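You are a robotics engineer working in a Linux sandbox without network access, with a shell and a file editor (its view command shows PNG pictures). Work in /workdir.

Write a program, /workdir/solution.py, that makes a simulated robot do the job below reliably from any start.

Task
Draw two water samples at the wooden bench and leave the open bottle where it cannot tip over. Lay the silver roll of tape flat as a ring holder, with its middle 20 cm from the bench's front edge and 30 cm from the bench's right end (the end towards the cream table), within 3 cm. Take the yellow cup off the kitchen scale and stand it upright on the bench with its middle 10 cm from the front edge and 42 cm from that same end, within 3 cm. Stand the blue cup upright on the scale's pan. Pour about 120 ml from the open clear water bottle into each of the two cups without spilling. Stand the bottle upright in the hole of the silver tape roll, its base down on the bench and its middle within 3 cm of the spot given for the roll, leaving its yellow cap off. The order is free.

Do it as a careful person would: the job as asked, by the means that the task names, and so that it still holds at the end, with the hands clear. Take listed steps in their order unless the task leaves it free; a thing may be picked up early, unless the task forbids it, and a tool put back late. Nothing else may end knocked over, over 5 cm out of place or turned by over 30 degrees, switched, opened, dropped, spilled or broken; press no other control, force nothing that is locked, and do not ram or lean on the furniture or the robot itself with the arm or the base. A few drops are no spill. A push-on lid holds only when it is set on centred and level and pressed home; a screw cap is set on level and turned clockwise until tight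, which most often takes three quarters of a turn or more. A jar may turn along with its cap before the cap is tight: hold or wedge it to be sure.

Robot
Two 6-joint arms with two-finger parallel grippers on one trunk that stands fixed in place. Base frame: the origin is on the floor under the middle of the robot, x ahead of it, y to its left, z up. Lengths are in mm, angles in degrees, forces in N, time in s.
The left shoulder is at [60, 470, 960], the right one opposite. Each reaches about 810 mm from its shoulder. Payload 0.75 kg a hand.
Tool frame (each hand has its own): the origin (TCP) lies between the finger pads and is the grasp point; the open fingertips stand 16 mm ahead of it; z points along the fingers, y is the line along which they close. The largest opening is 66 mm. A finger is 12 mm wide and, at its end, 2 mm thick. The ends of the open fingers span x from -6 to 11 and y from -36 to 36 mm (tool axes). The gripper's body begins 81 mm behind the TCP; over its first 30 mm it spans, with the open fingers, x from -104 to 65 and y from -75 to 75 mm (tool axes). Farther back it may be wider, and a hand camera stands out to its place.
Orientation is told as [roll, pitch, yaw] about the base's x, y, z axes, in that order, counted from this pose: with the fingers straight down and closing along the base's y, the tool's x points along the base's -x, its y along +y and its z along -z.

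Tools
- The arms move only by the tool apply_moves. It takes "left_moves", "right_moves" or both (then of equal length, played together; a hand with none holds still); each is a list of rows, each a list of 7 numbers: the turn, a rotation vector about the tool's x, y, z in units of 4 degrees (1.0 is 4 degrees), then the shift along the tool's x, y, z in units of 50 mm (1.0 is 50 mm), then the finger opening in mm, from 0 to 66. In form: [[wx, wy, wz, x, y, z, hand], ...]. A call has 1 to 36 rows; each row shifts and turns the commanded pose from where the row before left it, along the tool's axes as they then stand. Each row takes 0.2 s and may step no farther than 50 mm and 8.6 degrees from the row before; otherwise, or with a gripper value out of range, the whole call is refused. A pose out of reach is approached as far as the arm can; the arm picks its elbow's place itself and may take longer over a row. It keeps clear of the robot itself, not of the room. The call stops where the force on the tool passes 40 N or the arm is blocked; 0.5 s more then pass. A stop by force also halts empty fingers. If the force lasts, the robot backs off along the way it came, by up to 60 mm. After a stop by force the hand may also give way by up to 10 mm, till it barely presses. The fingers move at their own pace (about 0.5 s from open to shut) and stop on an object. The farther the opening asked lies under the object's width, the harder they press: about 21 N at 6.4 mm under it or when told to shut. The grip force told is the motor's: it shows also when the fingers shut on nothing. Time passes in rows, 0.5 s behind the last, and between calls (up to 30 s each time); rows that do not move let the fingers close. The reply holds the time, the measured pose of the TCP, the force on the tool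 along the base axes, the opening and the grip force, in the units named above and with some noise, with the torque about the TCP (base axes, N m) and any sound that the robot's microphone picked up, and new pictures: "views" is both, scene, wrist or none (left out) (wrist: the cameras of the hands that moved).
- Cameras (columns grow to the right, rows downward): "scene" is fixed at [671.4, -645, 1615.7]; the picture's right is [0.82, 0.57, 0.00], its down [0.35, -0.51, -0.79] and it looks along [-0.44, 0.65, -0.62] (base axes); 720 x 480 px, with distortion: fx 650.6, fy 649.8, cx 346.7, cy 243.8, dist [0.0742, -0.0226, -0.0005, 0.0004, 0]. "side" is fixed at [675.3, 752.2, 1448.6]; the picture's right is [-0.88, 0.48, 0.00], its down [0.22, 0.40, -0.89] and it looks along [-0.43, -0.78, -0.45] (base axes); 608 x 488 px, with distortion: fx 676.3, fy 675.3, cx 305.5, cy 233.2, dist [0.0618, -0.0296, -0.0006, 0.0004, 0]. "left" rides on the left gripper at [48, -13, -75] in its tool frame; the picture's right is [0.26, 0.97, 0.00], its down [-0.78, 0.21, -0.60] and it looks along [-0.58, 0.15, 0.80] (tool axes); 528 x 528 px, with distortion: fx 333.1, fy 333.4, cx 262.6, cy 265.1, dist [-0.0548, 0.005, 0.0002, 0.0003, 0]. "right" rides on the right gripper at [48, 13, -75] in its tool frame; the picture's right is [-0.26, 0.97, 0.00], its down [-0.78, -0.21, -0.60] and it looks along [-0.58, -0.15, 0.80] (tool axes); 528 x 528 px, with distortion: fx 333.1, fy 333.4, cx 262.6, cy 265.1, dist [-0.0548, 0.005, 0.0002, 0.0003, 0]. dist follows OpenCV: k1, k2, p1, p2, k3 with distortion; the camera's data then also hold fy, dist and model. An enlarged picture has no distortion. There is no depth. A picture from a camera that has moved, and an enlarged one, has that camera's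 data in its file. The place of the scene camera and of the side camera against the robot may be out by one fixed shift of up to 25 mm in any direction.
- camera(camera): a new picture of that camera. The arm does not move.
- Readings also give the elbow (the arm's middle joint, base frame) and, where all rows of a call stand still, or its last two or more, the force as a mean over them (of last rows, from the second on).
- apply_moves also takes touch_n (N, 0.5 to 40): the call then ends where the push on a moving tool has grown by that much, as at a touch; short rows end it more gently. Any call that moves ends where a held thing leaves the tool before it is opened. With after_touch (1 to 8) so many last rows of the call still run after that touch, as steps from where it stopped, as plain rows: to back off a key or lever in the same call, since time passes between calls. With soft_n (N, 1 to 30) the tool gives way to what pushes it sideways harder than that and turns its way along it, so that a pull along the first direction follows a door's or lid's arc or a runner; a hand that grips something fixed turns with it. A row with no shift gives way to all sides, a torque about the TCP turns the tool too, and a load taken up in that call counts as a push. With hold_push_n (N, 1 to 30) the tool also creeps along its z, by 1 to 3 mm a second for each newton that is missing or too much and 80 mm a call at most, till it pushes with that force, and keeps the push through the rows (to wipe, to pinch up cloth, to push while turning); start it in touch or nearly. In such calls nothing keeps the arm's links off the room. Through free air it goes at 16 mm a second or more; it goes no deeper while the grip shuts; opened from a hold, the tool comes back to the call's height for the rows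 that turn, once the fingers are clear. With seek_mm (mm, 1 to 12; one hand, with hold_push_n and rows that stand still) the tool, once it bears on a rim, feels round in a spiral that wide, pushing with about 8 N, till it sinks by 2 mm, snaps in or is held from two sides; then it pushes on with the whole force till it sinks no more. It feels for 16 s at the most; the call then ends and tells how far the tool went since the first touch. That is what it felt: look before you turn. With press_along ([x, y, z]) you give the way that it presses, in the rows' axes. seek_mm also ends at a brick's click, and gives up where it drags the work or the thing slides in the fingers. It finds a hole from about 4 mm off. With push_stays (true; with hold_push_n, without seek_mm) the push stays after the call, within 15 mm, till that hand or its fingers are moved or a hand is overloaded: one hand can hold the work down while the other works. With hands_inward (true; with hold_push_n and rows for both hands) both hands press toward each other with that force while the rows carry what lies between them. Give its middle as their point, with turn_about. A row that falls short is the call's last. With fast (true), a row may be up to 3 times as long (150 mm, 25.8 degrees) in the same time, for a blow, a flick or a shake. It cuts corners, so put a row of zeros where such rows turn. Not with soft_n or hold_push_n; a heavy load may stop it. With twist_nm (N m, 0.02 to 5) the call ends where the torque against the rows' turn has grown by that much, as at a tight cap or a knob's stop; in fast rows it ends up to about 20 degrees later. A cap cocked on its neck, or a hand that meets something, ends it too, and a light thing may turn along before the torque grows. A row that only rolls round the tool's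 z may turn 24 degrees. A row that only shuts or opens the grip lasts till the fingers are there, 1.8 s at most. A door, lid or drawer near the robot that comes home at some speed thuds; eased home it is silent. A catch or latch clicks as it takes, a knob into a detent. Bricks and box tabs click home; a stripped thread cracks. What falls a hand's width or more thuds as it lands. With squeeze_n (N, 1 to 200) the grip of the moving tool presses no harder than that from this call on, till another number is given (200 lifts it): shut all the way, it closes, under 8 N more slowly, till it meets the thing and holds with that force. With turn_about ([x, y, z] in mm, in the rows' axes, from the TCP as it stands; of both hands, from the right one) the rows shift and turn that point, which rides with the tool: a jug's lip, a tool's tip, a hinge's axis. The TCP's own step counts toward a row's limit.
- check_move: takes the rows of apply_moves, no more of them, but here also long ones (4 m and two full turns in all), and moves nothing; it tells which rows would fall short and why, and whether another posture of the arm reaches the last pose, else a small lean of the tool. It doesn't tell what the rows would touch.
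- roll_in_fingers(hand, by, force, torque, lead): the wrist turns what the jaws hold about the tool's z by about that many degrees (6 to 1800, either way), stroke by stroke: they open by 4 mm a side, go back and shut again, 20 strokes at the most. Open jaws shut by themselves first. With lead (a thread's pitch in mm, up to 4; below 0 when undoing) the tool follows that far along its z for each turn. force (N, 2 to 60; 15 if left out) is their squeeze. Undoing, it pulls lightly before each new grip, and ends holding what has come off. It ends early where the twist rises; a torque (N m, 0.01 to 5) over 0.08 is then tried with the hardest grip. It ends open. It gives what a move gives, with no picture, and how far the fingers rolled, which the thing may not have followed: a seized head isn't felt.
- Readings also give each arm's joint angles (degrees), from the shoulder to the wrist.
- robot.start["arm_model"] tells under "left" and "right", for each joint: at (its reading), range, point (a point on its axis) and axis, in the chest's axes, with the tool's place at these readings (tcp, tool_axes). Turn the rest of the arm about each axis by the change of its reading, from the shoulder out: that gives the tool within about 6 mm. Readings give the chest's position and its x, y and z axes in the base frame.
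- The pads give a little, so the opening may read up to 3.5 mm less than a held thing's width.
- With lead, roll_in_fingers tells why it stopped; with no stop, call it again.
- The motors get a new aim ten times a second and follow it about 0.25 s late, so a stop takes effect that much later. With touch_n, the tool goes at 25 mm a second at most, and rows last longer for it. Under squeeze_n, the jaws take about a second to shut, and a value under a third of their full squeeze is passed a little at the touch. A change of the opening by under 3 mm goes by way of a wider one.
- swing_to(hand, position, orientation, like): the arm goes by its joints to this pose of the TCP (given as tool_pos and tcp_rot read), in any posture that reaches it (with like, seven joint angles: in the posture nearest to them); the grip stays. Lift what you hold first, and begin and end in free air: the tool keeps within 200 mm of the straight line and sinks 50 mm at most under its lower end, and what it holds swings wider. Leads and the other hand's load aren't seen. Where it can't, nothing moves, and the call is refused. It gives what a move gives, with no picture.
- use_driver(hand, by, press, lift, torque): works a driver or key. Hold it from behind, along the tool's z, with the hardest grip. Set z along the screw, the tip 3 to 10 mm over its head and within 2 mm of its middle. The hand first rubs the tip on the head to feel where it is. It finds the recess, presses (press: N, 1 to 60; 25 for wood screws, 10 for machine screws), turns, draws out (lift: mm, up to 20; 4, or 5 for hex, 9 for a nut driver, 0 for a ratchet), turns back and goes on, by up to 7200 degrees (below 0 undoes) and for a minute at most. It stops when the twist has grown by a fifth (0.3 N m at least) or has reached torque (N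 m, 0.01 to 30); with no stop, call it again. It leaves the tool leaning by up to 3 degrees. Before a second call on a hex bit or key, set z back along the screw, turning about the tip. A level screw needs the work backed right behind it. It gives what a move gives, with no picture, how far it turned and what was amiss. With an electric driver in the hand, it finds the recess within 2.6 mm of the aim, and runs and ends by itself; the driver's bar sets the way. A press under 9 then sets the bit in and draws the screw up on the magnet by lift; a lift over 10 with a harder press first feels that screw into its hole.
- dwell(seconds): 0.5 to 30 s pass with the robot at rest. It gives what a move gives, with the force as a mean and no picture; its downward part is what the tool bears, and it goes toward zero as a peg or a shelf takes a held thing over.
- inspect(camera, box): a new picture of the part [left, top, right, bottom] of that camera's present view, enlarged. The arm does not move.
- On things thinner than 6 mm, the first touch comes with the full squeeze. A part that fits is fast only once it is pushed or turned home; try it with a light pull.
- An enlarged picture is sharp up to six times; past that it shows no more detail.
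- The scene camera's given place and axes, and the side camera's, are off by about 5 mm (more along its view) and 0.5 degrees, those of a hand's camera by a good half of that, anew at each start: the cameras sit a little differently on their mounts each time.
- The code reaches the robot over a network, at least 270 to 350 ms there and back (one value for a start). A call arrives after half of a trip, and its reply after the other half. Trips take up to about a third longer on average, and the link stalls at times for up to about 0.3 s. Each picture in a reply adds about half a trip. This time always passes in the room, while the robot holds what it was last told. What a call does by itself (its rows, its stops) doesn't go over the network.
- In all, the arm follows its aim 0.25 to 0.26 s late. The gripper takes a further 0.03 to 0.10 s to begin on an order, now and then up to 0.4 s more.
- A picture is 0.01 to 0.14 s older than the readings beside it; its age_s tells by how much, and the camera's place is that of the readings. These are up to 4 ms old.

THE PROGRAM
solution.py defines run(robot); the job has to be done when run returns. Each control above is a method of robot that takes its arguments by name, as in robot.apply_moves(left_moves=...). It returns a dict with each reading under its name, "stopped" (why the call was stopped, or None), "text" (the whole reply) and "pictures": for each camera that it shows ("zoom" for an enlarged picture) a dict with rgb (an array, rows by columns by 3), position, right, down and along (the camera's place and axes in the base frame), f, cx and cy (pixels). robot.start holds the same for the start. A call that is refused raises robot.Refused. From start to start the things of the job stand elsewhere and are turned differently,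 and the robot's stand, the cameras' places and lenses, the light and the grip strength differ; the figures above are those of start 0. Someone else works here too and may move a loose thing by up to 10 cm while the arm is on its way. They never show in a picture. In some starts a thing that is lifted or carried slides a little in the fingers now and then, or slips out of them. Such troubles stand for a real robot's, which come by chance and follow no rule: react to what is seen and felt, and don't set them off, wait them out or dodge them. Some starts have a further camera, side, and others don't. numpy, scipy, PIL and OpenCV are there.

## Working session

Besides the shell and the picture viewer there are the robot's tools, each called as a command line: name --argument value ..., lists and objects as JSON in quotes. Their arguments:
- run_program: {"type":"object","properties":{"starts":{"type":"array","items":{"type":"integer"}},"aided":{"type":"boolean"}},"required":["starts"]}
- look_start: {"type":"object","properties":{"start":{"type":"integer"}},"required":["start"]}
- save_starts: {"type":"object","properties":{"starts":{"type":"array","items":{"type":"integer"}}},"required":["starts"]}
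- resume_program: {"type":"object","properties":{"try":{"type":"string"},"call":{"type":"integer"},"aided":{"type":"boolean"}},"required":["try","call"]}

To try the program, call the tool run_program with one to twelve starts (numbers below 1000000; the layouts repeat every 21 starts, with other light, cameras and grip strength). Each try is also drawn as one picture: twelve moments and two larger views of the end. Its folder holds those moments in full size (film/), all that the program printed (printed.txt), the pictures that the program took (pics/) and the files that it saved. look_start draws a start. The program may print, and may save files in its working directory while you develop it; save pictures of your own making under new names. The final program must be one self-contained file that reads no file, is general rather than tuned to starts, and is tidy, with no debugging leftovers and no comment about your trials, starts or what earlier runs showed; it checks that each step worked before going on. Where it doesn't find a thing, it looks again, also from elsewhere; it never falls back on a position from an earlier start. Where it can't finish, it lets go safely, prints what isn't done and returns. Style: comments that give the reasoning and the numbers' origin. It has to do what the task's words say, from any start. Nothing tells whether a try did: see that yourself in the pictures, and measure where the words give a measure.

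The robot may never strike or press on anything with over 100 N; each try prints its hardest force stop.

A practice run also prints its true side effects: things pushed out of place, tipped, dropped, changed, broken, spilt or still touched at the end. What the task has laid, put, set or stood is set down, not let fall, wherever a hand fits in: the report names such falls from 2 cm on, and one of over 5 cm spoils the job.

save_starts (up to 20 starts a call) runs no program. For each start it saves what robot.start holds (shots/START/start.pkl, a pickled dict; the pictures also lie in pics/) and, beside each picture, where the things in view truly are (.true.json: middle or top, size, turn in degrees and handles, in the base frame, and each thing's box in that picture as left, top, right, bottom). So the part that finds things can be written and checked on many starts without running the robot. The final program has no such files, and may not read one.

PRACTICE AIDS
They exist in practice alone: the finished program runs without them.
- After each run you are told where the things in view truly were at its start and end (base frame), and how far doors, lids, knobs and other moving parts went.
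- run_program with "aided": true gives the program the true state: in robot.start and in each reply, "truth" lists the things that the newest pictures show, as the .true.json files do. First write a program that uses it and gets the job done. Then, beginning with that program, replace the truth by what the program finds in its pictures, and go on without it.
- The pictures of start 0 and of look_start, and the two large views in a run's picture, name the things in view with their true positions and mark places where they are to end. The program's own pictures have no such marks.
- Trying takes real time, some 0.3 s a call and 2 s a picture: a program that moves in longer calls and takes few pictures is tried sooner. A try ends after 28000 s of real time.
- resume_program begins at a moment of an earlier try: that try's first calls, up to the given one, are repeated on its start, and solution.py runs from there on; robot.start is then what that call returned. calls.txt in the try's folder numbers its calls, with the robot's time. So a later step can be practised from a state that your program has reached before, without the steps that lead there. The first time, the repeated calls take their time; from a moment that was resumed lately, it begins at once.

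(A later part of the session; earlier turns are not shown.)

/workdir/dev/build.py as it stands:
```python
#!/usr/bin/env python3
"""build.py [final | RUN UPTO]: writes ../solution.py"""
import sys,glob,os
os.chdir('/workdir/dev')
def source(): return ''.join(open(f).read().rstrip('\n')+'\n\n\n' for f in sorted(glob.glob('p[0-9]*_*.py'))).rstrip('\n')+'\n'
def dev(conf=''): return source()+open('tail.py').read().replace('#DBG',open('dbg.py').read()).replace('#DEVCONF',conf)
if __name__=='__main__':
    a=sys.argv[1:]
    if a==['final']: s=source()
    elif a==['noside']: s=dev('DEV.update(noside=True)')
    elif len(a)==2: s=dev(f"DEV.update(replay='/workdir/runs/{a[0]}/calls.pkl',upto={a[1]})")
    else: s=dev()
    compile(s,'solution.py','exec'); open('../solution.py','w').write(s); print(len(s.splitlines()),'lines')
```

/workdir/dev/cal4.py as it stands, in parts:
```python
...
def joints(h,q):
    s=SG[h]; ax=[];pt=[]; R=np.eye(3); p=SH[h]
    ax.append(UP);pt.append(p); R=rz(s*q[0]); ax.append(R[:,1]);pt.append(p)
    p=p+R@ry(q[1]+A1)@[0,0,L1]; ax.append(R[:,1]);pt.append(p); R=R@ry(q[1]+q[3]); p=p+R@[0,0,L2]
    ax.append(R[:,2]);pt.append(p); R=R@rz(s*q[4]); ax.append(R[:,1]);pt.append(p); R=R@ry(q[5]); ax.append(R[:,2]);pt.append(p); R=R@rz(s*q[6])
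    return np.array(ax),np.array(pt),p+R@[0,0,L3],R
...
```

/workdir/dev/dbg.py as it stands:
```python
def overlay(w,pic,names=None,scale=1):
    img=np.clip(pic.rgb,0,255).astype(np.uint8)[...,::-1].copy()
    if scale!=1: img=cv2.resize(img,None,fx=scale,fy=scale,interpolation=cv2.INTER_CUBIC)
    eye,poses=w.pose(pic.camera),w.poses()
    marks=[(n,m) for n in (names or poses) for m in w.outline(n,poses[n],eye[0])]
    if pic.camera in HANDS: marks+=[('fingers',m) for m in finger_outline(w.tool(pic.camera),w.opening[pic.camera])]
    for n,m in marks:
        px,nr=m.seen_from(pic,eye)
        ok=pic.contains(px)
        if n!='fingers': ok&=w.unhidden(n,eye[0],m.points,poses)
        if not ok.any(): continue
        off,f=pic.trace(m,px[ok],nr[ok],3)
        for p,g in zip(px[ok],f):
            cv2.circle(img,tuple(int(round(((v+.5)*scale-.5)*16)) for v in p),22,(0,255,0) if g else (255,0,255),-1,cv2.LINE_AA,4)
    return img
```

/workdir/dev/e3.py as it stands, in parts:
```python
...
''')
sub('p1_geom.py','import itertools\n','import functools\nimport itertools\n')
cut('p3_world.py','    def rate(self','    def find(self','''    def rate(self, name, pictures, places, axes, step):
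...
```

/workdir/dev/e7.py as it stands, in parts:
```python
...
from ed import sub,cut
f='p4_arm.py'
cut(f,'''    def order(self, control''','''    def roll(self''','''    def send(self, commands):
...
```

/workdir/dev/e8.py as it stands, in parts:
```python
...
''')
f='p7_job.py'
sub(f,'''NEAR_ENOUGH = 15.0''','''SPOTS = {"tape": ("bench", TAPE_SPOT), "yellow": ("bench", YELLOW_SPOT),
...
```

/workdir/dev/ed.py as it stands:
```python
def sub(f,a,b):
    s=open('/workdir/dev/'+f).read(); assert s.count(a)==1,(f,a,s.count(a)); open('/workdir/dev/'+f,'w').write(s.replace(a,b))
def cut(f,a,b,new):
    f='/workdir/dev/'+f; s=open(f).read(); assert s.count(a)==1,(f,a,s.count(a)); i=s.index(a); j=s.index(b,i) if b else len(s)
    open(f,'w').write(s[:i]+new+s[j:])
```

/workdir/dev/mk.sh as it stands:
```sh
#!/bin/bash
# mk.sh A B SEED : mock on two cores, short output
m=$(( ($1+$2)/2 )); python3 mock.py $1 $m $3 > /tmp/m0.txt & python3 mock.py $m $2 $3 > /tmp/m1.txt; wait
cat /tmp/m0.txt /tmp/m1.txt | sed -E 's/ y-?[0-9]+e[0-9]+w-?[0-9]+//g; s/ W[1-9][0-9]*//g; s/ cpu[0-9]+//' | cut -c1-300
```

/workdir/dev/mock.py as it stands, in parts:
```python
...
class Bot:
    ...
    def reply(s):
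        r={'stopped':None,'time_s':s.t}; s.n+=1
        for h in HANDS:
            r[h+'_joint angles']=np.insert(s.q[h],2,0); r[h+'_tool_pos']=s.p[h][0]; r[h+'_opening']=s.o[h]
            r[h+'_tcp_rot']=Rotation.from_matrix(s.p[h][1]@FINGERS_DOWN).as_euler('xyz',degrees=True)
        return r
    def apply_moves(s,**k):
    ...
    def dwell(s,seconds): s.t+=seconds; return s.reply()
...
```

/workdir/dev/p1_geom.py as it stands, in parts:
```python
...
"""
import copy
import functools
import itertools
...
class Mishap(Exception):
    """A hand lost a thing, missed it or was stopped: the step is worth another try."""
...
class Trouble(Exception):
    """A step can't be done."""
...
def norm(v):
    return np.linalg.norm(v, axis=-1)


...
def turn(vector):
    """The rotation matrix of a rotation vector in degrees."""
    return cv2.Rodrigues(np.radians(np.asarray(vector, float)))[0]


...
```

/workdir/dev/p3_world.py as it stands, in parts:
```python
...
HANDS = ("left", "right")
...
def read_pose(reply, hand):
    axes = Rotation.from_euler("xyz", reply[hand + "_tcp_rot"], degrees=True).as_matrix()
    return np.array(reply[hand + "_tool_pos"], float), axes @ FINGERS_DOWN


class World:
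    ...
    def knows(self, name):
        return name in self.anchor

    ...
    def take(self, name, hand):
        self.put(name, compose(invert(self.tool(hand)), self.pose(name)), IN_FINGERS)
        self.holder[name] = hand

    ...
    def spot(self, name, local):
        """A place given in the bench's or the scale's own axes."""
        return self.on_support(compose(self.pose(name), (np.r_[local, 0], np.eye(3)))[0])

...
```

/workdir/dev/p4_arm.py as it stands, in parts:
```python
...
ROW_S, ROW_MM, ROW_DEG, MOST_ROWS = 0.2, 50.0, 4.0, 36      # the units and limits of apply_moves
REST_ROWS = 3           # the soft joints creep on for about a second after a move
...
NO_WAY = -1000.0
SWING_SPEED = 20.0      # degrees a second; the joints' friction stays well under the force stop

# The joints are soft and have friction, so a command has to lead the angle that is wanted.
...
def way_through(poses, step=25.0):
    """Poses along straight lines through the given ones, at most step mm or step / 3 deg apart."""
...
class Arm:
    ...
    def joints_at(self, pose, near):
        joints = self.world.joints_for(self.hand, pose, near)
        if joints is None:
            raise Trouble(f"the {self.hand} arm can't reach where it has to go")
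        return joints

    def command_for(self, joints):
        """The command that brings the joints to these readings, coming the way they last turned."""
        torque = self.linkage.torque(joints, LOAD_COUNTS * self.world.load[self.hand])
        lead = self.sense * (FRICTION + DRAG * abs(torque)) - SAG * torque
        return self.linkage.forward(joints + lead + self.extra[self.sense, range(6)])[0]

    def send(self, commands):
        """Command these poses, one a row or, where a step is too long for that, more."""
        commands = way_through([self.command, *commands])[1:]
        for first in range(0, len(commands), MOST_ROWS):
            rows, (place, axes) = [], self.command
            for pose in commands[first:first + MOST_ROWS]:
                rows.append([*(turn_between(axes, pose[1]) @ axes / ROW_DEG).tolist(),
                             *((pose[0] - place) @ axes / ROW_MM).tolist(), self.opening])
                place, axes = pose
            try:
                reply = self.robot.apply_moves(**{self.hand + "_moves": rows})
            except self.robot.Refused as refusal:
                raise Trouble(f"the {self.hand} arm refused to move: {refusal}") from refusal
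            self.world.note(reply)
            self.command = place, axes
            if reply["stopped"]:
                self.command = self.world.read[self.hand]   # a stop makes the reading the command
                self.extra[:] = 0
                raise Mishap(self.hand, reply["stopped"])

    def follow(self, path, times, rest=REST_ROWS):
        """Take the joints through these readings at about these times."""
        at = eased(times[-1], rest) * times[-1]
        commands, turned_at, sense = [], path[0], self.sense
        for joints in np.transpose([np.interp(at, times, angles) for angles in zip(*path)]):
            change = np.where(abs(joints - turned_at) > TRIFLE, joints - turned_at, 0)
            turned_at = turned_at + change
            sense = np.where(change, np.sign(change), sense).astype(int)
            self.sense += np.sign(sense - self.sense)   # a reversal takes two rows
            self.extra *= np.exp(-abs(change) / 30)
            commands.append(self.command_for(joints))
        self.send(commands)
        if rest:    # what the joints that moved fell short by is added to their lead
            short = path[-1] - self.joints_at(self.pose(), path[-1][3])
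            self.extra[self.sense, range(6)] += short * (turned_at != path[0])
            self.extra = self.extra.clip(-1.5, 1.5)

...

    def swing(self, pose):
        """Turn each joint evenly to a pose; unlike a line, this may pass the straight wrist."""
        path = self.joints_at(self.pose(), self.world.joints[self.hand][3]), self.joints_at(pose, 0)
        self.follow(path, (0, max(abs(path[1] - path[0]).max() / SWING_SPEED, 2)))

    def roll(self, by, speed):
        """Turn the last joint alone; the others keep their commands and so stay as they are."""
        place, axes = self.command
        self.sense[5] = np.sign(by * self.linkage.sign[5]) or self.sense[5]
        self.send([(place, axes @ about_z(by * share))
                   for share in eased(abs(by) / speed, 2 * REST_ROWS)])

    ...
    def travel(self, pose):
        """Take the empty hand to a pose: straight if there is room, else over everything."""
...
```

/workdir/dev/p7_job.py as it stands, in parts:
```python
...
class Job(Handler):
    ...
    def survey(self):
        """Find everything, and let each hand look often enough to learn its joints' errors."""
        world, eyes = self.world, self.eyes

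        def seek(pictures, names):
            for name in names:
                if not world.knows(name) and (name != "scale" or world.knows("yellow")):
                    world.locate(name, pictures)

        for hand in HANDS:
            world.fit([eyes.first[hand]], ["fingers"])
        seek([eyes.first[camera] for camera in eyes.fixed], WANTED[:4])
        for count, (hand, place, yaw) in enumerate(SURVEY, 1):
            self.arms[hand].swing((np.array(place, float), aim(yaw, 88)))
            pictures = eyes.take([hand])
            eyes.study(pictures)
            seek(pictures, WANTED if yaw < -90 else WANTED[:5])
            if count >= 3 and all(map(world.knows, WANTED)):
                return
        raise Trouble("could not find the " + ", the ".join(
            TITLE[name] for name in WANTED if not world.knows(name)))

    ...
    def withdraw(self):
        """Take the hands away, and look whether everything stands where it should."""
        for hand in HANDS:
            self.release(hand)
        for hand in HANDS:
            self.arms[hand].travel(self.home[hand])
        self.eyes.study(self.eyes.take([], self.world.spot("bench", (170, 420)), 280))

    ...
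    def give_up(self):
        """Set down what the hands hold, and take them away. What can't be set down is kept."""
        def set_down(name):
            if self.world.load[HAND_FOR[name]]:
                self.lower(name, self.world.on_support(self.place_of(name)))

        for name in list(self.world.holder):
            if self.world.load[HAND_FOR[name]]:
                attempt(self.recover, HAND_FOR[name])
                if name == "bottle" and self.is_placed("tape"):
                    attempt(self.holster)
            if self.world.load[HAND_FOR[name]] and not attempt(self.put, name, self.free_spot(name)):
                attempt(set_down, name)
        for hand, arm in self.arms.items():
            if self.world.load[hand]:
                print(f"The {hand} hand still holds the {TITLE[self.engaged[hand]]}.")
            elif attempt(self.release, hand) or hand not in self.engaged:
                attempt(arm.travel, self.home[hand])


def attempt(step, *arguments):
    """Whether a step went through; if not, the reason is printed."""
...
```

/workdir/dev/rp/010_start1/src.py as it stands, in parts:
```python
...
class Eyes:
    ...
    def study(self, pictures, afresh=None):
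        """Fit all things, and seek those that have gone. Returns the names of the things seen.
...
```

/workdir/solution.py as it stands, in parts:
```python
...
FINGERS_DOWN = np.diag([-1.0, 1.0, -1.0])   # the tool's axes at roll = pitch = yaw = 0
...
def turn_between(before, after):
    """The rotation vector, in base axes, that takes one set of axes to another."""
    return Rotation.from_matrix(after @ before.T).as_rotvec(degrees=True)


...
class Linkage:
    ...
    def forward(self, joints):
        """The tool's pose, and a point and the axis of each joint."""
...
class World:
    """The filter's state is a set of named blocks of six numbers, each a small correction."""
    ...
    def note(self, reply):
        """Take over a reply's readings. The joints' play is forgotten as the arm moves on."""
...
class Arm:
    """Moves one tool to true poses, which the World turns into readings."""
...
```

View /workdir/runs/018_start45/film.png

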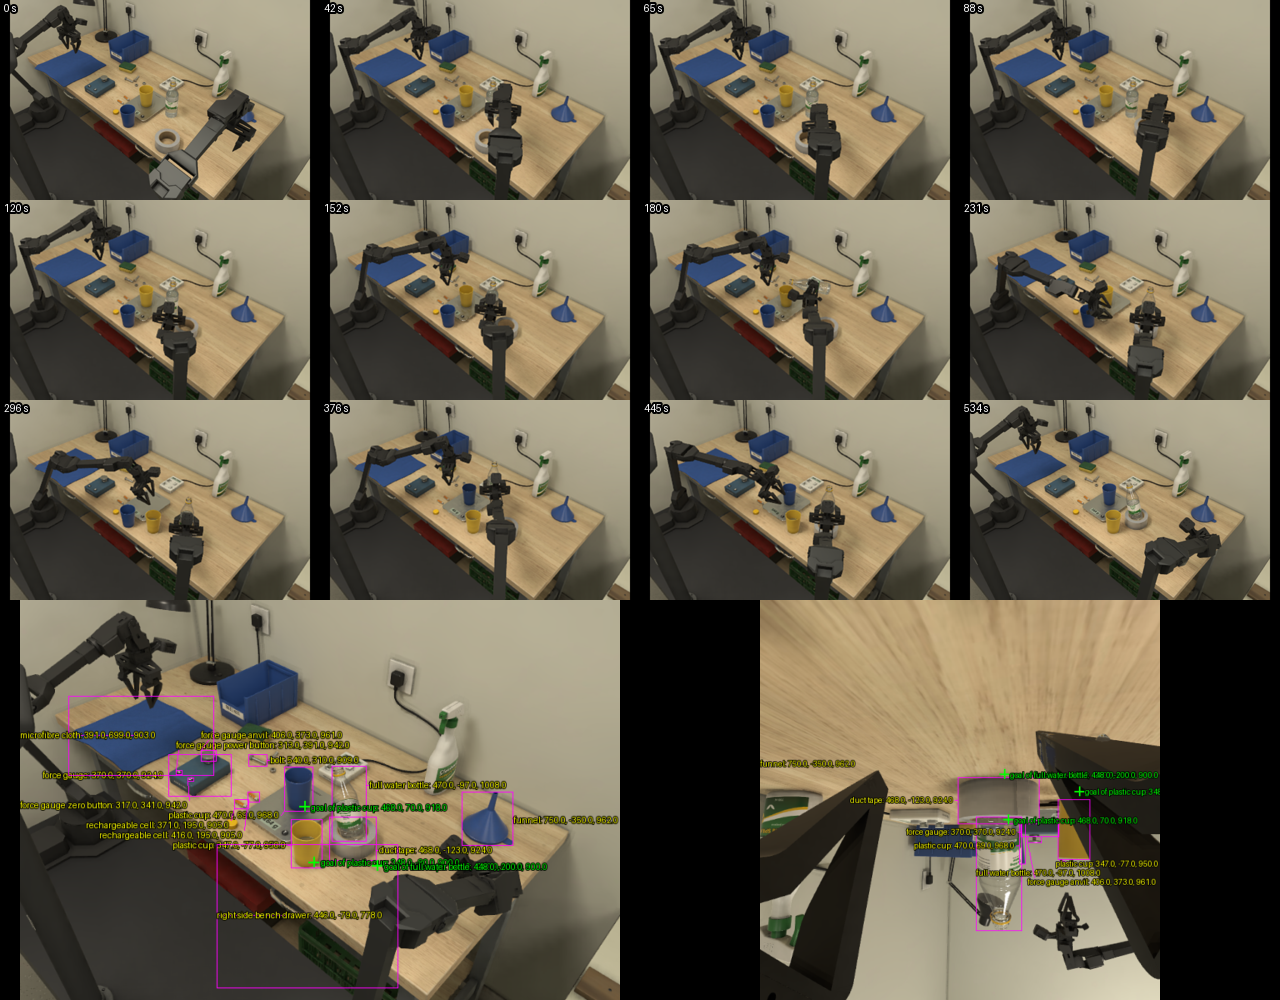

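```bash
cd /workdir; python3 - <<'EOF'
import pickle,numpy as np
np.set_printoptions(precision=2,suppress=True,linewidth=200)
def load(p):
    o=[];f=open(p,'rb')
    while True:
        try:o.append(pickle.load(f))
        except EOFError:return o
L=load('runs/018_start45/calls.pkl')
for i in (224,225,226,227,230):
    n,kw,r=L[i]; print(i,n,{k:len(v) for k,v in kw.items()},r['stopped'],[k for k in r if not k.startswith(('left','right'))]); print('   ',' | '.join(l for l in r['text'].splitlines() if not l.startswith(('left','chest')))[:900])
print(np.array(L[225][1]['right_moves'])[:,:6]*[4,4,4,50,50,50])
import glob,re,collections
c=collections.Counter()
for d in sorted(glob.glob('runs/01[268]_*')):
    for i,(n,kw,r) in enumerate(load(d+'/calls.pkl')):
        if n=='apply_moves':
            for l in r['text'].splitlines():
                if not re.match(r'(left_|right_|chest|time_s)',l): c[re.sub(r'-?[\d.]+','#',l)[:200]]+=1; 
for k,v in c.items(): print(v,k)
EOF
grep -h " swing " runs/016_*/log.txt runs/018_*/log.txt | awk '{for(i=1;i<=NF;i++) if($i ~ /deg$/) printf "%s ", $i}'
```

```text
224 apply_moves {'right_moves': 13} None ['stopped', 'text', 'time_s', 'chest position', 'chest axes', 'pictures']
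    time_s: 489.2 | right_tool_pos: [356.9, -249.9, 1234.5] | right_tcp_rot: [179.0, -71.9, -142.1] | right_ft_force: [2.0, 0.9, -11.0] | right_wrist_torque: [0.16, -0.36, 0.01] | right_opening: 66.0 | right_finger_force: 0.0 | right_joint angles: [36.2, -32.5, 0.0, 136.5, -1.1, -32.1, 1.4] | right_elbow: [-28.3, -536.1, 1246.0] | right joints allow a turn about the tool's z of: [170.0, -170.0]
225 apply_moves {'right_moves': 36} None ['stopped', 'text', 'time_s', 'chest position', 'chest axes', 'pictures']
    time_s: 492.8 | right_tool_pos: [412.7, -284.6, 1196.2] | right_tcp_rot: [1.8, -84.0, 25.9] | right_ft_force: [-8.9, -3.5, -8.2] | right_wrist_torque: [0.11, -0.39, -0.02] | right_opening: 66.0 | right_finger_force: 0.1 | right_joint angles: [27.7, -30.0, 0.0, 126.2, 2.4, -0.2, -2.2] | right_elbow: [-27.1, -515.8, 1247.5] | right hand out of reach, approached as far as the arm can: row 12 (row 12: the arm can't take that pose from this posture; short by 9.0 mm and 4.0 degrees) | right joints allow a turn about the tool's z of: [350.0, -350.0]
226 apply_moves {'right_moves': 3} None ['stopped', 'text', 'time_s', 'chest position', 'chest axes', 'pictures']
    time_s: 494.2 | right_tool_pos: [413.1, -284.6, 1196.3] | right_tcp_rot: [2.3, -83.9, 25.4] | right_ft_force: [-8.3, -4.3, -7.6] | right_mean force: [-8.39, -3.89, -8.12] | right_wrist_torque: [0.12, -0.36, -0.02] | right_opening: 66.0 | right_finger_force: 0.1 | right_joint angles: [27.7, -29.9, 0.0, 126.0, 2.7, 0.0, -2.5] | right_elbow: [-27.1, -515.8, 1247.5] | right joints allow a turn about the tool's z of: [350.0, -350.0]
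227 apply_moves {'right_moves': 35} None ['stopped', 'text', 'time_s', 'chest position', 'chest axes', 'pictures']
    time_s: 502.2 | right_tool_pos: [420.1, -280.0, 1192.2] | right_tcp_rot: [-6.9, -82.6, 34.7] | right_ft_force: [-0.6, -0.2, -9.6] | right_mean force: [-1.11, -1.15, -8.83] | right_wrist_torque: [0.07, -0.41, 0.03] | right_opening: 66.0 | right_finger_force: 0.0 | right_joint angles: [27.8, -28.1, 0.0, 124.8, -4.1, 0.7, 3.1] | right_elbow: [-20.2, -513.5, 1251.7] | right joints allow a turn about the tool's z of: [280.0, -230.0]
230 apply_moves {'right_moves': 20} None ['stopped', 'text', 'time_s', 'chest position', 'chest axes', 'pictures']
    time_s: 510.2 | right_tool_pos: [306.9, -158.3, 1242.7] | right_tcp_rot: [-147.0, -11.3, -156.0] | right_ft_force: [1.7, 3.3, 6.8] | right_wrist_torque: [-0.24, 0.25, -0.25] | right_opening: 66.0 | right_finger_force: 0.0 | right_joint angles: [37.3, 4.9, 0.0, 120.9, -30.6, -104.4, -23.4] | right_elbow: [126.5, -419.7, 1254.3] | right hand out of reach, approached as far as the arm can: row 16 (row 16: joint 5 at its end (1 is at the shoulder); short by 19.0 mm and 0.0 degrees) | right joints allow a turn about the tool's z of: [190.0, -150.0]
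[[ -0.32   0.46  -0.43  -1.4    2.48  -0.93]
 [  0.98   0.7   -0.32   1.37  -6.49   0.91]
 [  0.42   1.86  -0.09   7.86  -2.75   3.48]
 [  0.58   2.21  -0.12   8.14  -3.76   3.87]
 [  0.72   1.93  -0.14   3.72  -4.63   2.46]
 [  0.86   2.28  -0.14   4.3   -5.54   2.72]
 [  1.     2.61  -0.12   4.79  -6.39   2.87]
 [  1.12   2.92  -0.08   5.2   -7.19   2.88]
 [  1.24   3.2   -0.04   5.53  -7.92   2.76]
 [  1.34   3.45   0.03   5.8   -8.59   2.51]
 [  1.43   3.68   0.11   6.02  -9.19   2.14]
 [  1.5    3.87   0.21   6.22  -9.7    1.66]
 [  1.55   4.04   0.31   6.4  -10.13   1.08]
 [  1.59   4.19   0.42   6.59 -10.45   0.42]
 [  1.6    4.3    0.54   6.79 -10.68  -0.3 ]
 [  1.59   4.39   0.66   7.03 -10.81  -1.06]
 [  1.57   4.46   0.77   7.29 -10.84  -1.82]
 [  1.52   4.49   0.88   7.58 -10.76  -2.57]
 [  1.46   4.5    0.98   7.89 -10.59  -3.27]
 [  1.38   4.47   1.07   8.22 -10.33  -3.9 ]
 [  1.28   4.43   1.14   8.54  -9.99  -4.45]
 [  1.18   4.35   1.2    8.84  -9.57  -4.89]
 [  1.07   4.24   1.23   9.1   -9.1   -5.21]
 [  0.95   4.11   1.25   9.29  -8.56  -5.42]
 [  0.83   3.95   1.24   9.39  -7.99  -5.49]
 [  0.72   3.76   1.22   9.39  -7.38  -5.45]
 [  0.6    3.54   1.17   9.25  -6.74  -5.29]
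 [  0.5    3.29   1.11   8.96  -6.09  -5.02]
 [  0.41   3.01   1.03   8.52  -5.42  -4.65]
 [  0.32   2.7    0.93   7.91  -4.75  -4.2 ]
 [  0.25   2.37   0.82   7.13  -4.06  -3.68]
 [  0.18   2.     0.69   6.18  -3.36  -3.11]
 [  0.13   1.61   0.56   5.06  -2.66  -2.48]
 [  0.09   1.18   0.41   3.79  -1.93  -1.81]
 [  0.05   0.73   0.25   2.36  -1.19  -1.11]
 [  0.02   0.25   0.09   0.81  -0.4   -0.37]]
2094 right joints allow a turn about the tool's z of: [#, #]
1050 left joints allow a turn about the tool's z of: [#, #]
2 right hand out of reach, approached as far as the arm can: row # (row #: the arm can't take that pose from this posture; short by # mm and # degrees)
8 right hand out of reach, approached as far as the arm can: row # (row #: joint # at its end (# is at the shoulder); short by # mm and # degrees)
0.4deg 0.7deg 0.6deg 0.7deg 1.2deg 0.4deg 0.5deg 0.5deg 0.5deg 0.9deg 0.8deg 0.4deg 0.4deg 0.6deg 0.8deg 0.7deg 0.4deg 0.5deg 0.5deg 0.8deg 0.5deg 0.6deg 0.6deg 0.7deg 0.9deg 1.1deg 0.4deg 0.6deg 0.7deg 1.3deg 1.0deg 0.5deg 0.4deg 0.6deg 1.0deg 0.8deg 0.5deg 0.8deg 0.3deg 0.5deg 0.6deg 0.6deg 0.7deg 0.8deg 0.9deg 0.7deg 0.5deg 0.5deg 0.3deg 0.7deg 1.0deg 0.5deg 0.5deg 0.6deg 0.9deg 1.0deg 0.5deg 0.7deg 0.6deg 0.8deg 1.2deg 0.5deg 0.3deg 0.5deg 0.8deg 1.0deg 1.1deg 0.5deg 0.6deg 0.7deg 0.8deg 0.4deg 0.7deg 0.7deg 0.5deg 87.9deg 86.8deg 98.2deg 0.5deg 0.7deg 0.6deg 0.5deg 0.7deg 0.7deg 0.6deg 0.4deg 0.9deg 0.5deg 0.5deg 0.4deg 0.5deg 0.4deg 0.6deg 1.0deg 0.3deg 0.6deg 0.4deg 0.5deg 0.9deg 0.6deg 0.4deg 0.5deg 0.4deg 0.7deg 0.5deg 0.5deg 0.7deg 0.6deg 85.4deg 83.6deg 93.8deg 
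```

```bash
cd /workdir/runs; grep -B3 -A2 REFUSED 012_start10/log.txt | cut -c1-400; for d in 013 014 015; do echo == $d; head -c 1800 ${d}_start10/printed.txt; done; python3 - <<'EOF'
import pickle
def load(p):
    o=[];f=open(p,'rb')
    while True:
        try:o.append(pickle.load(f))
        except EOFError:return o
L=load('012_start10/calls.pkl')
for i,(n,kw,r) in enumerate(L):
    if isinstance(r,str): print(i,n,kw,r); print(L[i-1][2]['right_joint angles'] if 'right_joint angles' in L[i-1][2] else '')
print(L[0][2]['arm_model']['right']['range'])
EOF
tail -5 018_start45/calls.txt | cut -c1-200; sed -n 222,228p 018_start45/calls.txt | cut -c1-150
```

```text
 40    94s >> release right
 40    94s >> grasp_bottle
 41   103s   move right [ 345. -280. 1162.]y16d87 err[-1.1  2.1  0.2] 0.3deg q[ 34  -1  72  -1 106  46] F18
 42   103s REFUSED swing_to it found no way there; nothing moved
 42   103s >> give_up
 42   103s >> release left
== 013
[34.1, -1.3, 0.0, 71.9, -1.3, 105.9, 45.9]
same REF it found no way there; nothing moved
nolike REF it found no way there; nothing moved
[20, 0, 0] REF it found no way there; nothing moved
[0, 0, 20] REF it found no way there; nothing moved
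[0, -30, 0] REF it found no way there; nothing moved
home ok [0.4, -18.0, 0.0, 90.3, -0.2, 108.9, 0.3] 104.7
same REF it found no way there; nothing moved
== 014
[44, -9, 114, 0, -34, 1] [ 413. -129. 1253.] REF it found no way there; nothing moved
[44, -9, 114, 0, -20, 1] [ 420. -122. 1205.] ok [43.9, -7.1, 0.0, 113.9, 0.9, -19.2, 0.0]
[0, -19, 91, 0, 109, 0] [ 301. -470. 1156.] ok [0.3, -17.6, 0.0, 91.8, 0.0, 108.7, 0.0]
[44, -9, 114, 0, -10, 1] [ 420. -122. 1171.] ok [43.7, -8.8, 0.0, 113.8, -0.6, -9.4, 1.4]
[0, -19, 91, 0, 109, 0] [ 301. -470. 1156.] ok [0.3, -17.5, 0.0, 91.6, -0.1, 108.8, 0.0]
[44, -9, 114, 20, -34, -20] [ 438. -158. 1247.] REF it found no way there; nothing moved
[44, -9, 114, 45, -34, -45] [ 462. -192. 1221.] REF it found no way there; nothing moved
[44, -9, 114, 0, -34, 60] [ 413. -129. 1253.] REF it found no way there; nothing moved
[44, -20, 110, 0, -34, 0] [ 361. -179. 1374.] REF it found no way there; nothing moved
[0, -9, 114, 0, -34, 1] [ 551. -470. 1253.] REF it found no way there; nothing moved
[44, -9, 114, 0, 10, 1] [ 407. -135. 1104.] ok [43.9, -9.0, 0.0, 114.0, -0.8, 10.6, 2.1]
[0, -19, 91, 0, 109, 0] [ 301. -470. 1156.] ok [0.3, -17.7, 0.0, 91.8, -0.2, 108.7, 0.0]
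== 015
[ 44.  -9. 114.   0. -34.   1.] [[11, -16, 96, 0, 73, 0], [32, -12, 108, -5, 4, 6], [44, -9, 114, 0, -33, 1]] 9.9 None
[  0. -19.  91.   0. 109.   0.] [[33, -10, 109, 3, 3, -2], [12, -15, 98, 0, 72, 1], [0, -18, 92, 0, 109, 0]] 9.7 None
[ 52. -13. 112.  73. -18. -69.] [[14, -18, 96, 19, 77, -17], [38, -14, 106, 53, 16, -50], [52, -13, 112, 73, -18, -69]] 9.8 None
[  0. -19.  91.   0. 109.   0.] [[39, -13, 107, 54, 15, -52], [14, -16, 98, 19, 76, -18], [0, -18, 92, 0, 109, 0]] 9.7 None
[ 46.  -7. 106. -77. -15.  75.] [[12, -16, 95, -20, 77, 20], [34, -10, 102, -56, 18, 55], [46, -7, 106, -76, -14, 74]] 9.9 None
[ 34.  -1.  72.  -1. 106.  46.] [[43, -5, 98, -58, 16, 68], [38, -2, 82, -21, 74, 54], [34, -1, 73, -1, 106, 46]] 9.9 None
[ 44.  -9. 114.  20. -34. -20.] [[36, -1, 82, 4, 70, 29], [41, -5, 103, 16, 3, -5], [44, -7, 114, 20, -34, -20]] 9.9 None
[  0. -19.  91.   0. 109.   0.] [[33, -10, 108, 17, 3, -17], [12, -15, 98, 5, 71, -5], [0, -18, 92, 0, 108, 0]] 9.9 None
42 swing_to {'hand': 'right', 'position': [411.56262143963033, -126.42187340427103, 1249.3370663716983], 'orientation': [177.24703510774984, -71.05596226192328, -132.7662776744503], 'like': [44.2137110055108, -6.956496687688667, 0.0, 114.44298502210542, -0.2507909348812368, -34.20862764366817, 1.0693845291081756]} it found no way there; nothing moved
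[34.1, -1.3, 0.0, 71.9, -1.3, 105.8, 45.9]
[[-175.0, 175.0], [-104.0, 70.0], [0.0, 0.0], [2.0, 178.0], [-175.0, 175.0], [-105.0, 126.0], [-175.0, 175.0]]
232 518.5 s apply_moves
233 520.2 s apply_moves
234 525.5 s apply_moves
235 526.7 s apply_moves
236 533.8 s apply_moves
222 475.5 s camera
223 485.1 s apply_moves
224 489.2 s apply_moves
225 492.8 s apply_moves
226 494.2 s apply_moves
227 502.2 s apply_moves
228 502.5 s inspect
```

```bash
cd /workdir/dev; cat > probe_cross.py <<'EOF'
import pickle
def run(robot):
    np.set_printoptions(precision=1,suppress=True)
    w=World(robot.start); arm=Arm(robot,w,'right'); lk=arm.linkage
    rng=np.random.default_rng(int(abs(robot.start['right_ft_force'][0])*100+robot.start['pictures']['scene']['f']*10))
    def rot(axes): return Rotation.from_matrix(axes@FINGERS_DOWN).as_euler('xyz',degrees=True).tolist()
    def swing_to(q):
        p=lk.forward(q)[0]
        r=robot.swing_to(hand='right',position=p[0].tolist(),orientation=rot(p[1]),like=np.insert(q,2,0).tolist())
        w.note(r); arm.command=p; return r
    def rows_for(poses):
        rows,(place,axes)=[],arm.command
        for pose in poses:
            rows.append([*(turn_between(axes,pose[1])@axes/4).tolist(),*((pose[0]-place)@axes/50).tolist(),66.]); place,axes=pose
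        return rows
    def rnd(): return np.array([rng.uniform(10,45),rng.uniform(-30,-10),rng.uniform(100,115),rng.uniform(-15,15),0,rng.uniform(-30,30)])
    e=np.eye(6)[4]; q=rnd(); swing_to(q+15*e); s=1; log=[]
    # short crossings by swing_to
    out=[]
    for i in range(30):
        q2=q+0.3*(rnd()-q); s=-s; t=robot.dwell(seconds=.5)['time_s']
        try: r=swing_to(q2+12*s*e); q=q2; out.append(f"{abs(w.joints['right']-q2-12*s*e).max():.0f}/{r['time_s']-t:.1f}{r['stopped'] or ''}")
        except robot.Refused as x: out.append('REF'); s=-s
    print('swing_to',*out)
    # crossings by rows: does check_move foretell a sticking?
    res={}
    for i in range(120):
        q2=rnd(); a,b=q+rng.uniform(10,20)*s*e,q2-rng.uniform(10,20)*s*e; mode=i%2
        if mode: b=q-rng.uniform(10,20)*s*e; q2=q
        try: swing_to(a)
        except robot.Refused: res['REF']=res.get('REF',0)+1; continue
        rows=rows_for([lk.forward(j)[0] for j in np.linspace(a,b,13)[1:]])
        c=robot.check_move(right_moves=rows); r=robot.apply_moves(right_moves=rows+[[0]*6+[66]]*2); w.note(r)
        bad=abs(w.joints['right']-b).max()>8
        key=(mode,'short' in c['text'] and 'row' in c['text'],'out of reach' in r['text'],bool(bad)); res[key]=res.get(key,0)+1
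        if i==0 or bad: print(i,mode,a,b,w.joints['right'],c['text'][:200])
        q=q2; s=-s
    print(res)
EOF
python3 -c "
import build
open('../solution.py','w').write(build.source()+open('probe_cross.py').read())"
```

```text
(no output)
```

run_program --starts '[45,52]' --aided true

```text
start 45: the program ran to its end; ended at 719 s after 421 calls; force stops 0; side effects: none; picture: runs/019_start45/film.png
truly, at the start (base frame, mm): duct tape middle [323.0, -190.0, 924.0], turned -28.0 degrees; side bench top top [573.0, 250.0, 900.0], turned -90.0 degrees; plastic cup middle [448.0, 70.0, 968.0], turned -90.0 degrees; plastic cup middle [290.0, 40.0, 950.0], turned -90.0 degrees; kitchen scale pan top [468.0, 70.0, 918.0], turned -90.0 degrees; full water bottle middle [493.0, -69.0, 1006.0], turned -71.0 degrees; force gauge power button middle [313.0, 391.0, 942.0], slid to -0.0 (shut 0.0, open 2.0); force gauge anvil middle [406.0, 373.0, 961.0], slid to -0.0 (shut 0.0, open 12.0); force gauge zero button middle [317.0, 341.0, 942.0], slid to -0.0 (shut 0.0, open 2.0); force gauge middle [370.0, 370.0, 924.0], turned -86.0 degrees; microfibre cloth middle [391.0, 699.0, 903.0]; bolt middle [540.0, 310.0, 909.0], turned -80.0 degrees; rechargeable cell middle [371.0, 195.0, 905.0], turned -86.0 degrees; rechargeable cell middle [416.0, 195.0, 905.0], turned -97.0 degrees; lid middle [300.0, 150.0, 906.0], turned -90.0 degrees; sponge middle [620.0, 409.0, 916.0]
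truly, at the end (base frame, mm): duct tape middle [323.0, -190.0, 924.0], turned -28.0 degrees; side bench top top [573.0, 250.0, 900.0], turned -90.0 degrees; plastic cup middle [448.0, 70.0, 968.0], turned -90.0 degrees; plastic cup middle [290.0, 40.0, 950.0], turned -90.0 degrees; kitchen scale pan top [468.0, 70.0, 918.0], turned -90.0 degrees; full water bottle middle [493.0, -69.0, 1006.0], turned -71.0 degrees; force gauge power button middle [313.0, 391.0, 942.0], slid to -0.0 (shut 0.0, open 2.0); force gauge anvil middle [406.0, 373.0, 961.0], slid to -0.0 (shut 0.0, open 12.0); force gauge zero button middle [317.0, 341.0, 942.0], slid to -0.0 (shut 0.0, open 2.0); force gauge middle [370.0, 370.0, 924.0], turned -86.0 degrees; spray bottle trigger middle [781.0, -150.0, 1125.0], turned to -0.0 degrees (shut 0.0, open 20.0); microfibre cloth middle [391.0, 699.0, 903.0]; bolt middle [540.0, 310.0, 909.0], turned -80.0 degrees; rechargeable cell middle [371.0, 195.0, 905.0], turned -86.0 degrees; rechargeable cell middle [416.0, 195.0, 905.0], turned -97.0 degrees; lid middle [300.0, 150.0, 906.0], turned -90.0 degrees
truly, parts that move: force gauge power button slides from 0 (shut) to 2 (open) mm: -0 at the start, -0 to -0 on the way, -0 at the end; force gauge anvil slides from 0 (shut) to 12 (open) mm: -0 at the start, -0 to -0 on the way, -0 at the end; force gauge zero button slides from 0 (shut) to 2 (open) mm: -0 at the start, -0 to -0 on the way, -0 at the end; spray bottle trigger turns from 0 (shut) to 20 (open) degrees: -0 at the start, -0 to -0 on the way, -0 at the end; kitchen scale tare button slides from 0 (shut) to 2 (open) mm: -0 at the start, -0 to -0 on the way, -0 at the end; right side bench drawer slides from 0 (shut) to 415 (open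) mm: 0 at the start, 0 to 0 on the way, 0 at the end
swing_to 1/1.6 1/1.6 0/1.5 3/1.5 1/1.5 2/1.5 2/1.6 1/1.5 1/1.5 1/1.6 1/1.5 1/1.5 3/1.6 1/1.6 1/1.5 1/1.6 2/1.6 2/1.6 2/1.6 1/1.6 1/1.6 2/1.5 1/1.6 2/1.5 1/1.5 1/1.5 1/1.5 1/1.5 1/1.6 0/1.6
0 0 [ 32.7 -18.5 107.9   1.8  12.   14.9] [ 30.4 -20.3 114.6  12.4 -17.5  27.4] [ 30.4 -18.9 114.7  11.5 -17.1  28.3] every row is in reach
{(0, False, False, False): 60, (1, False, False, False): 60}

start 52: the program ran to its end; ended at 721 s after 421 calls; force stops 0; side effects: none; picture: runs/019_start52/film.png
truly, at the start (base frame, mm): duct tape middle [370.0, -160.0, 924.0], turned -90.0 degrees; side bench top top [623.0, 300.0, 900.0], turned -90.0 degrees; plastic cup middle [498.0, 120.0, 968.0], turned -90.0 degrees; plastic cup middle [340.0, 90.0, 950.0], turned -90.0 degrees; kitchen scale pan top [518.0, 120.0, 918.0], turned -90.0 degrees; full water bottle middle [501.0, -44.0, 1006.0], turned -81.0 degrees; force gauge power button middle [363.0, 441.0, 942.0], slid to -0.0 (shut 0.0, open 2.0); force gauge zero button middle [367.0, 391.0, 942.0], slid to -0.0 (shut 0.0, open 2.0); force gauge anvil middle [456.0, 423.0, 961.0], slid to -0.0 (shut 0.0, open 12.0); force gauge middle [420.0, 420.0, 924.0], turned -86.0 degrees; rechargeable cell middle [421.0, 245.0, 905.0], turned -86.0 degrees; lid middle [350.0, 200.0, 906.0], turned -90.0 degrees; rechargeable cell middle [466.0, 245.0, 905.0], turned -97.0 degrees; bolt middle [590.0, 360.0, 909.0], turned -80.0 degrees; microfibre cloth middle [441.0, 749.0, 903.0]; nut middle [590.0, 295.0, 904.0], turned -30.0 degrees
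truly, at the end (base frame, mm): duct tape middle [370.0, -160.0, 924.0], turned -90.0 degrees; side bench top top [623.0, 300.0, 900.0], turned -90.0 degrees; plastic cup middle [498.0, 120.0, 968.0], turned -90.0 degrees; plastic cup middle [340.0, 90.0, 950.0], turned -90.0 degrees; kitchen scale pan top [518.0, 120.0, 918.0], turned -90.0 degrees; full water bottle middle [501.0, -44.0, 1006.0], turned -81.0 degrees; force gauge power button middle [363.0, 441.0, 942.0], slid to -0.0 (shut 0.0, open 2.0); force gauge zero button middle [367.0, 391.0, 942.0], slid to -0.0 (shut 0.0, open 2.0); force gauge anvil middle [456.0, 423.0, 961.0], slid to -0.0 (shut 0.0, open 12.0); force gauge middle [420.0, 420.0, 924.0], turned -86.0 degrees; rechargeable cell middle [421.0, 245.0, 905.0], turned -86.0 degrees; lid middle [350.0, 200.0, 906.0], turned -90.0 degrees; rechargeable cell middle [466.0, 245.0, 905.0], turned -97.0 degrees; bolt middle [590.0, 360.0, 909.0], turned -80.0 degrees; microfibre cloth middle [441.0, 749.0, 903.0]; nut middle [590.0, 295.0, 904.0], turned -30.0 degrees
truly, parts that move: force gauge power button slides from 0 (shut) to 2 (open) mm: -0 at the start, -0 to -0 on the way, -0 at the end; force gauge zero button slides from 0 (shut) to 2 (open) mm: -0 at the start, -0 to -0 on the way, -0 at the end; force gauge anvil slides from 0 (shut) to 12 (open) mm: -0 at the start, -0 to -0 on the way, -0 at the end; spray bottle trigger turns from 0 (shut) to 20 (open) degrees: -0 at the start, -0 to -0 on the way, -0 at the end; kitchen scale tare button slides from 0 (shut) to 2 (open) mm: -0 at the start, -0 to -0 on the way, -0 at the end; right side bench drawer slides from 0 (shut) to 415 (open) mm: 0 at the start, 0 to 0 on the way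, 0 at the end
swing_to 1/1.6 2/1.5 1/1.6 1/1.6 1/1.7 2/1.5 2/1.5 1/1.6 1/1.5 2/1.6 1/1.6 1/1.6 2/1.6 2/1.6 1/1.5 2/1.7 1/1.6 1/1.6 2/1.5 2/1.6 2/1.5 2/1.6 1/1.5 2/1.5 1/1.6 1/1.6 1/1.5 2/1.5 1/1.6 1/1.6
0 0 [ 27.7 -25.2 106.7  -2.9  13.3  -0.4] [ 28.3 -13.8 109.6  11.  -12.8  -3.5] [ 28.3 -13.9 109.6  11.7 -12.   -4.2] every row is in reach
4 0 [ 18.3 -14.2 110.4   2.6  14.2 -26.6] [ 44.4 -26.  106.8   8.  -11.   18. ] [ 32.6 -19.3 109.8   3.2   1.   -0.4] every row is in reach
{(0, False, False, False): 59, (1, False, False, False): 60, (0, False, True, True): 1}
```

```bash
cd /workdir/dev; cat > /tmp/e.py <<'EOF'
from ed import sub, cut
sub('p4_arm.py','''SWING_SPEED = 20.0      # degrees a second; the joints' friction stays well under the force stop
''','''SWING_SPEED = 20.0      # degrees a second; faster, the joints' friction nears the force stop
BENT = 12.0             # degrees from straight at which the wrist still follows rows safely
ASTRAY = 45.0, 10.0     # mm and degrees: a tool this far from its command is not merely sagging
''')
cut('p4_arm.py','    def send(self, commands):','    def follow(','''    def order(self, control, command, **arguments):
        """Call a control that is to end with this commanded pose, and check that it did.

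        Rows are steps from the robot's own commanded pose, so ours must never part from it.
        """
        try:
            reply = control(**arguments)
        except self.robot.Refused as refusal:
            raise Trouble(f"the {self.hand} arm refused to move: {refusal}") from refusal
        self.world.note(reply)
        self.command, read = command, self.world.read[self.hand]
        off = norm(np.array([read[0] - command[0], turn_between(read[1], command[1])]))
        if reply["stopped"] or "out of reach" in reply["text"] or (off > ASTRAY).any():
            # A stop makes the reading the command; a row out of reach ends the call where it is.
            self.extra[:] = 0
            joints = self.world.joints[self.hand]
            self.command = read if reply["stopped"] else self.command_for(joints)
            raise Mishap(self.hand, reply["stopped"] or f"the {self.hand} arm fell short")

    def send(self, commands):
        """Command these poses, one a row or, where a step is too long for that, more."""
        commands = way_through([self.command, *commands])[1:]
        for first in range(0, len(commands), MOST_ROWS):
            rows, (place, axes) = [], self.command
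            for pose in commands[first:first + MOST_ROWS]:
                rows.append([*(turn_between(axes, pose[1]) @ axes / ROW_DEG).tolist(),
                             *((pose[0] - place) @ axes / ROW_MM).tolist(), self.opening])
                place, axes = pose
            self.order(self.robot.apply_moves, (place, axes), **{self.hand + "_moves": rows})

''')
cut('p4_arm.py','    def swing(self, pose):','    def roll(','''    def sweep(self, joints, rest=REST_ROWS):
        """Turn each joint evenly to these readings."""
        start = self.world.joints[self.hand]
        self.follow((start, joints), (0, max(abs(joints - start).max() / SWING_SPEED, 2)), rest)

    def swing(self, pose):
        """Go to a pose by the joints; unlike a line, this may pass the straight wrist.

        Rows can stick where the wrist is straight, so that short stretch is left to swing_to.
        For more than that, swing_to doesn't keep close enough to a known way.
        """
        start, end = self.world.joints[self.hand], self.joints_at(pose, 0)
        if start[4] * end[4] < 0:
            shares = (abs(start[4]) + np.array([-BENT, BENT])) / abs(end[4] - start[4])
            before, after = start + np.outer(shares.clip(0, 1), end - start)
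            self.sweep(before, rest=0)
            place, axes = command = self.command_for(after)
            angles = Rotation.from_matrix(axes @ FINGERS_DOWN).as_euler("xyz", degrees=True)
            with contextlib.suppress(Trouble):      # if it refuses, the rows have to do
                self.order(self.robot.swing_to, command, hand=self.hand, position=place.tolist(),
                           orientation=angles.tolist(), like=np.insert(after, 2, 0).tolist())
        self.sweep(end)

''')
sub('p1_geom.py','import copy\n','import contextlib\nimport copy\n')
sub('p7_job.py','''        for hand in HANDS:
            self.arms[hand].travel(self.home[hand])
        self.eyes.study(self.eyes.take([], self.world.spot("bench", (170, 420)), 280))
''','''        for hand in HANDS:
            self.arms[hand].travel(self.home[hand])
        self.look_over()

    def look_over(self):
        if self.world.knows("bench"):
            self.eyes.study(self.eyes.take([], self.world.spot("bench", (170, 420)), 280))
''')
sub('p7_job.py','''                attempt(arm.travel, self.home[hand])
''','''                attempt(arm.travel, self.home[hand])
        self.look_over()
''')
sub('p7_job.py','''"""Take the hands away, and look whether everything stands where it should."""''','''"""Take the hands away from the things."""''')
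sub('p7_job.py','''    def look_over(self):
''','''    def look_over(self):
        """See with the fixed cameras whether everything is still where it was left."""
''')
sub('mock.py',"r={'stopped':None,","r={'stopped':None,'text':'',")
EOF
PYTHONPATH=. python3 /tmp/e.py && python3 build.py && ./mk.sh 0 21 | cut -c1-200 | awk '{print $1, $(NF-2), $(NF-1), $NF, ($0 ~ /TROUBLE|Trace|Going/ ? $0 : "")}' | tr '\n' ';'
cat > /tmp/c.py <<'EOF'
import sys,glob,pickle
sys.path.insert(0,'/workdir/dev'); import build
exec(build.source())
def load(p):
    o=[];f=open(p,'rb')
    while True:
        try:o.append(pickle.load(f))
        except EOFError:return o
for d in sorted(glob.glob('/workdir/runs/01[68]_*')):
    L=load(d+'/calls.pkl'); cmd={h:read_pose(L[0][2],h) for h in HANDS}; m=np.zeros(2)
    for n,kw,r in L[1:]:
        if n!='apply_moves': continue
        if 'out of reach' in r['text']: break
        (h,rows),=[(k[:-6],v) for k,v in kw.items()]
        p,R=cmd[h]
        for row in rows: p,R=p+R@np.array(row[3:6])*50,R@turn(np.array(row[:3])*4)
        cmd[h]=p,R; rd=read_pose(r,h); m=np.maximum(m,[norm(rd[0]-p),norm(turn_between(rd[1],R))])
    print(m.round(1),end=' ')
EOF
python3 /tmp/c.py; grep -n -E "MISHAP|>> |search|weigh" ../runs/018_start40/log.txt | cut -c1-110 | head -50
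```

```text
1992 lines
0 {} 223s 95c ;1 {} 223s 95c ;2 {} 226s 96c ;3 {} 217s 91c ;4 {} 217s 91c ;5 {} 223s 95c ;6 {} 224s 95c ;7 {} 223s 95c ;8 {} 225s 95c ;9 {} 216s 91c ;10 {} 223s 95c ;11 {} 221s 95c ;12 {} 230s 98c ;13 {} 215s 91c ;14 {} 214s 91c ;15 {} 226s 95c ;16 {} 224s 95c ;17 {} 225s 96c ;18 {} 226s 96c ;19 {} 225s 95c ;20 {} 222s 95c ;[42.7  4.5] [47.2  4.7] [46.9  4.7] [47.5  4.7] [45.8  4.5] [44.3  4.6] [37.4  4.4] [42.9  4.2] [40.9  4.4] [44.4  4.3] [51.6  4.5] [46.8  4.6] [47.   4.6] [37.2  3.8] [43.9  4.4] [45.2  4.5] [45.7  4.3] [45.2  4.4] [46.2  4.7] [41.2  4.4] [46.6  4.2] 1:  0     0s >> survey
4:  0     0s   search yellow 0.57 [457. 111. 918.]
6:  0     0s   search scale 0.65 [456.7 116.3 900. ]
8:  0     0s   search blue 0.48 [298.  84. 900.]
10:  0     0s   search tape 0.82 [ 337. -174.  900.]
14:  2    10s   search bottle 0.43 [496. -18. 900.]
18:  4    18s   search bottle 0.45 [511.3 -11.7 900. ]
22:  7    31s   search bench 0.34 [ 254. -444.  900.]
24:  7    31s >> put tape [bench,[200.00,300.00]]
25:  7    31s >> release right
26:  7    31s >> pinch tape [ 454.7 -142.2  900. ]
30: 11    45s   search bottle 0.35 [497.6 -18.4 900. ]
32: 11    45s   search tape 0.72 [ 331.7 -164.1  900. ]
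36: 14    54s   search tape 0.64 [ 331.  -165.4  900. ]
51: 27    82s >> lower tape [ 449.8 -145.4  900. ]
55: 30    88s >> release right
60: 35    96s   search tape 0.59 [ 449.1 -144.2  900. ]
62: 35    96s >> pour yellow
63: 35    96s >> release right
64: 35    96s >> grasp_bottle
69: 41   118s   search bottle 0.48 [494.8 -20.4 900. ]
73: 44   123s   search bottle 0.53 [494.4 -19.7 900. ]
77: 47   129s   search bottle 0.58 [494.4 -19.9 900. ]
93: 61   157s   search blue 0.26 [288.8  90.5 900. ]
95: 61   157s   search scale 0.32 [433.9 117.2 900. ]
97: 61   157s   search yellow 0.26 [432.4 115.4 918. ]
99: 61   157s MISHAP right the yellow cup is not where it was
100: 61   157s >> recover right
101: 61   157s >> release right
107: 67   185s   search yellow 0.24 [448.1 119.3 918. ]
109: 67   185s   search bottle 0.53 [500.9 -16.6 900. ]
111: 67   185s >> pour yellow
112: 67   185s >> release right
113: 67   185s >> grasp_bottle
116: 70   192s   search bottle 0.50 [501.1 -16.5 900. ]
120: 73   197s   search bottle 0.56 [500.9 -16.5 900. ]
124: 76   202s   search bottle 0.52 [501.3 -16.8 900. ]
132: 82   215s   search yellow 0.30 [447.2 120.7 918. ]
135: 83   215s   weigh -> 45
141: 90   226s   search blue 0.20 [288.6  91.9 900. ]
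147: 97   241s   search yellow 0.25 [434.8 116.  918. ]
149: 97   241s   search blue 0.13 [281.4  32.  900. ]
154:102   255s   weigh -> 45
158:106   260s   weigh -> 54
162:110   266s   weigh -> 92
166:114   271s   weigh -> 128
170:118   276s   weigh -> 153
174:122   281s   weigh -> 161
177:124   290s   weigh -> 161
178:124   290s >> holster
```

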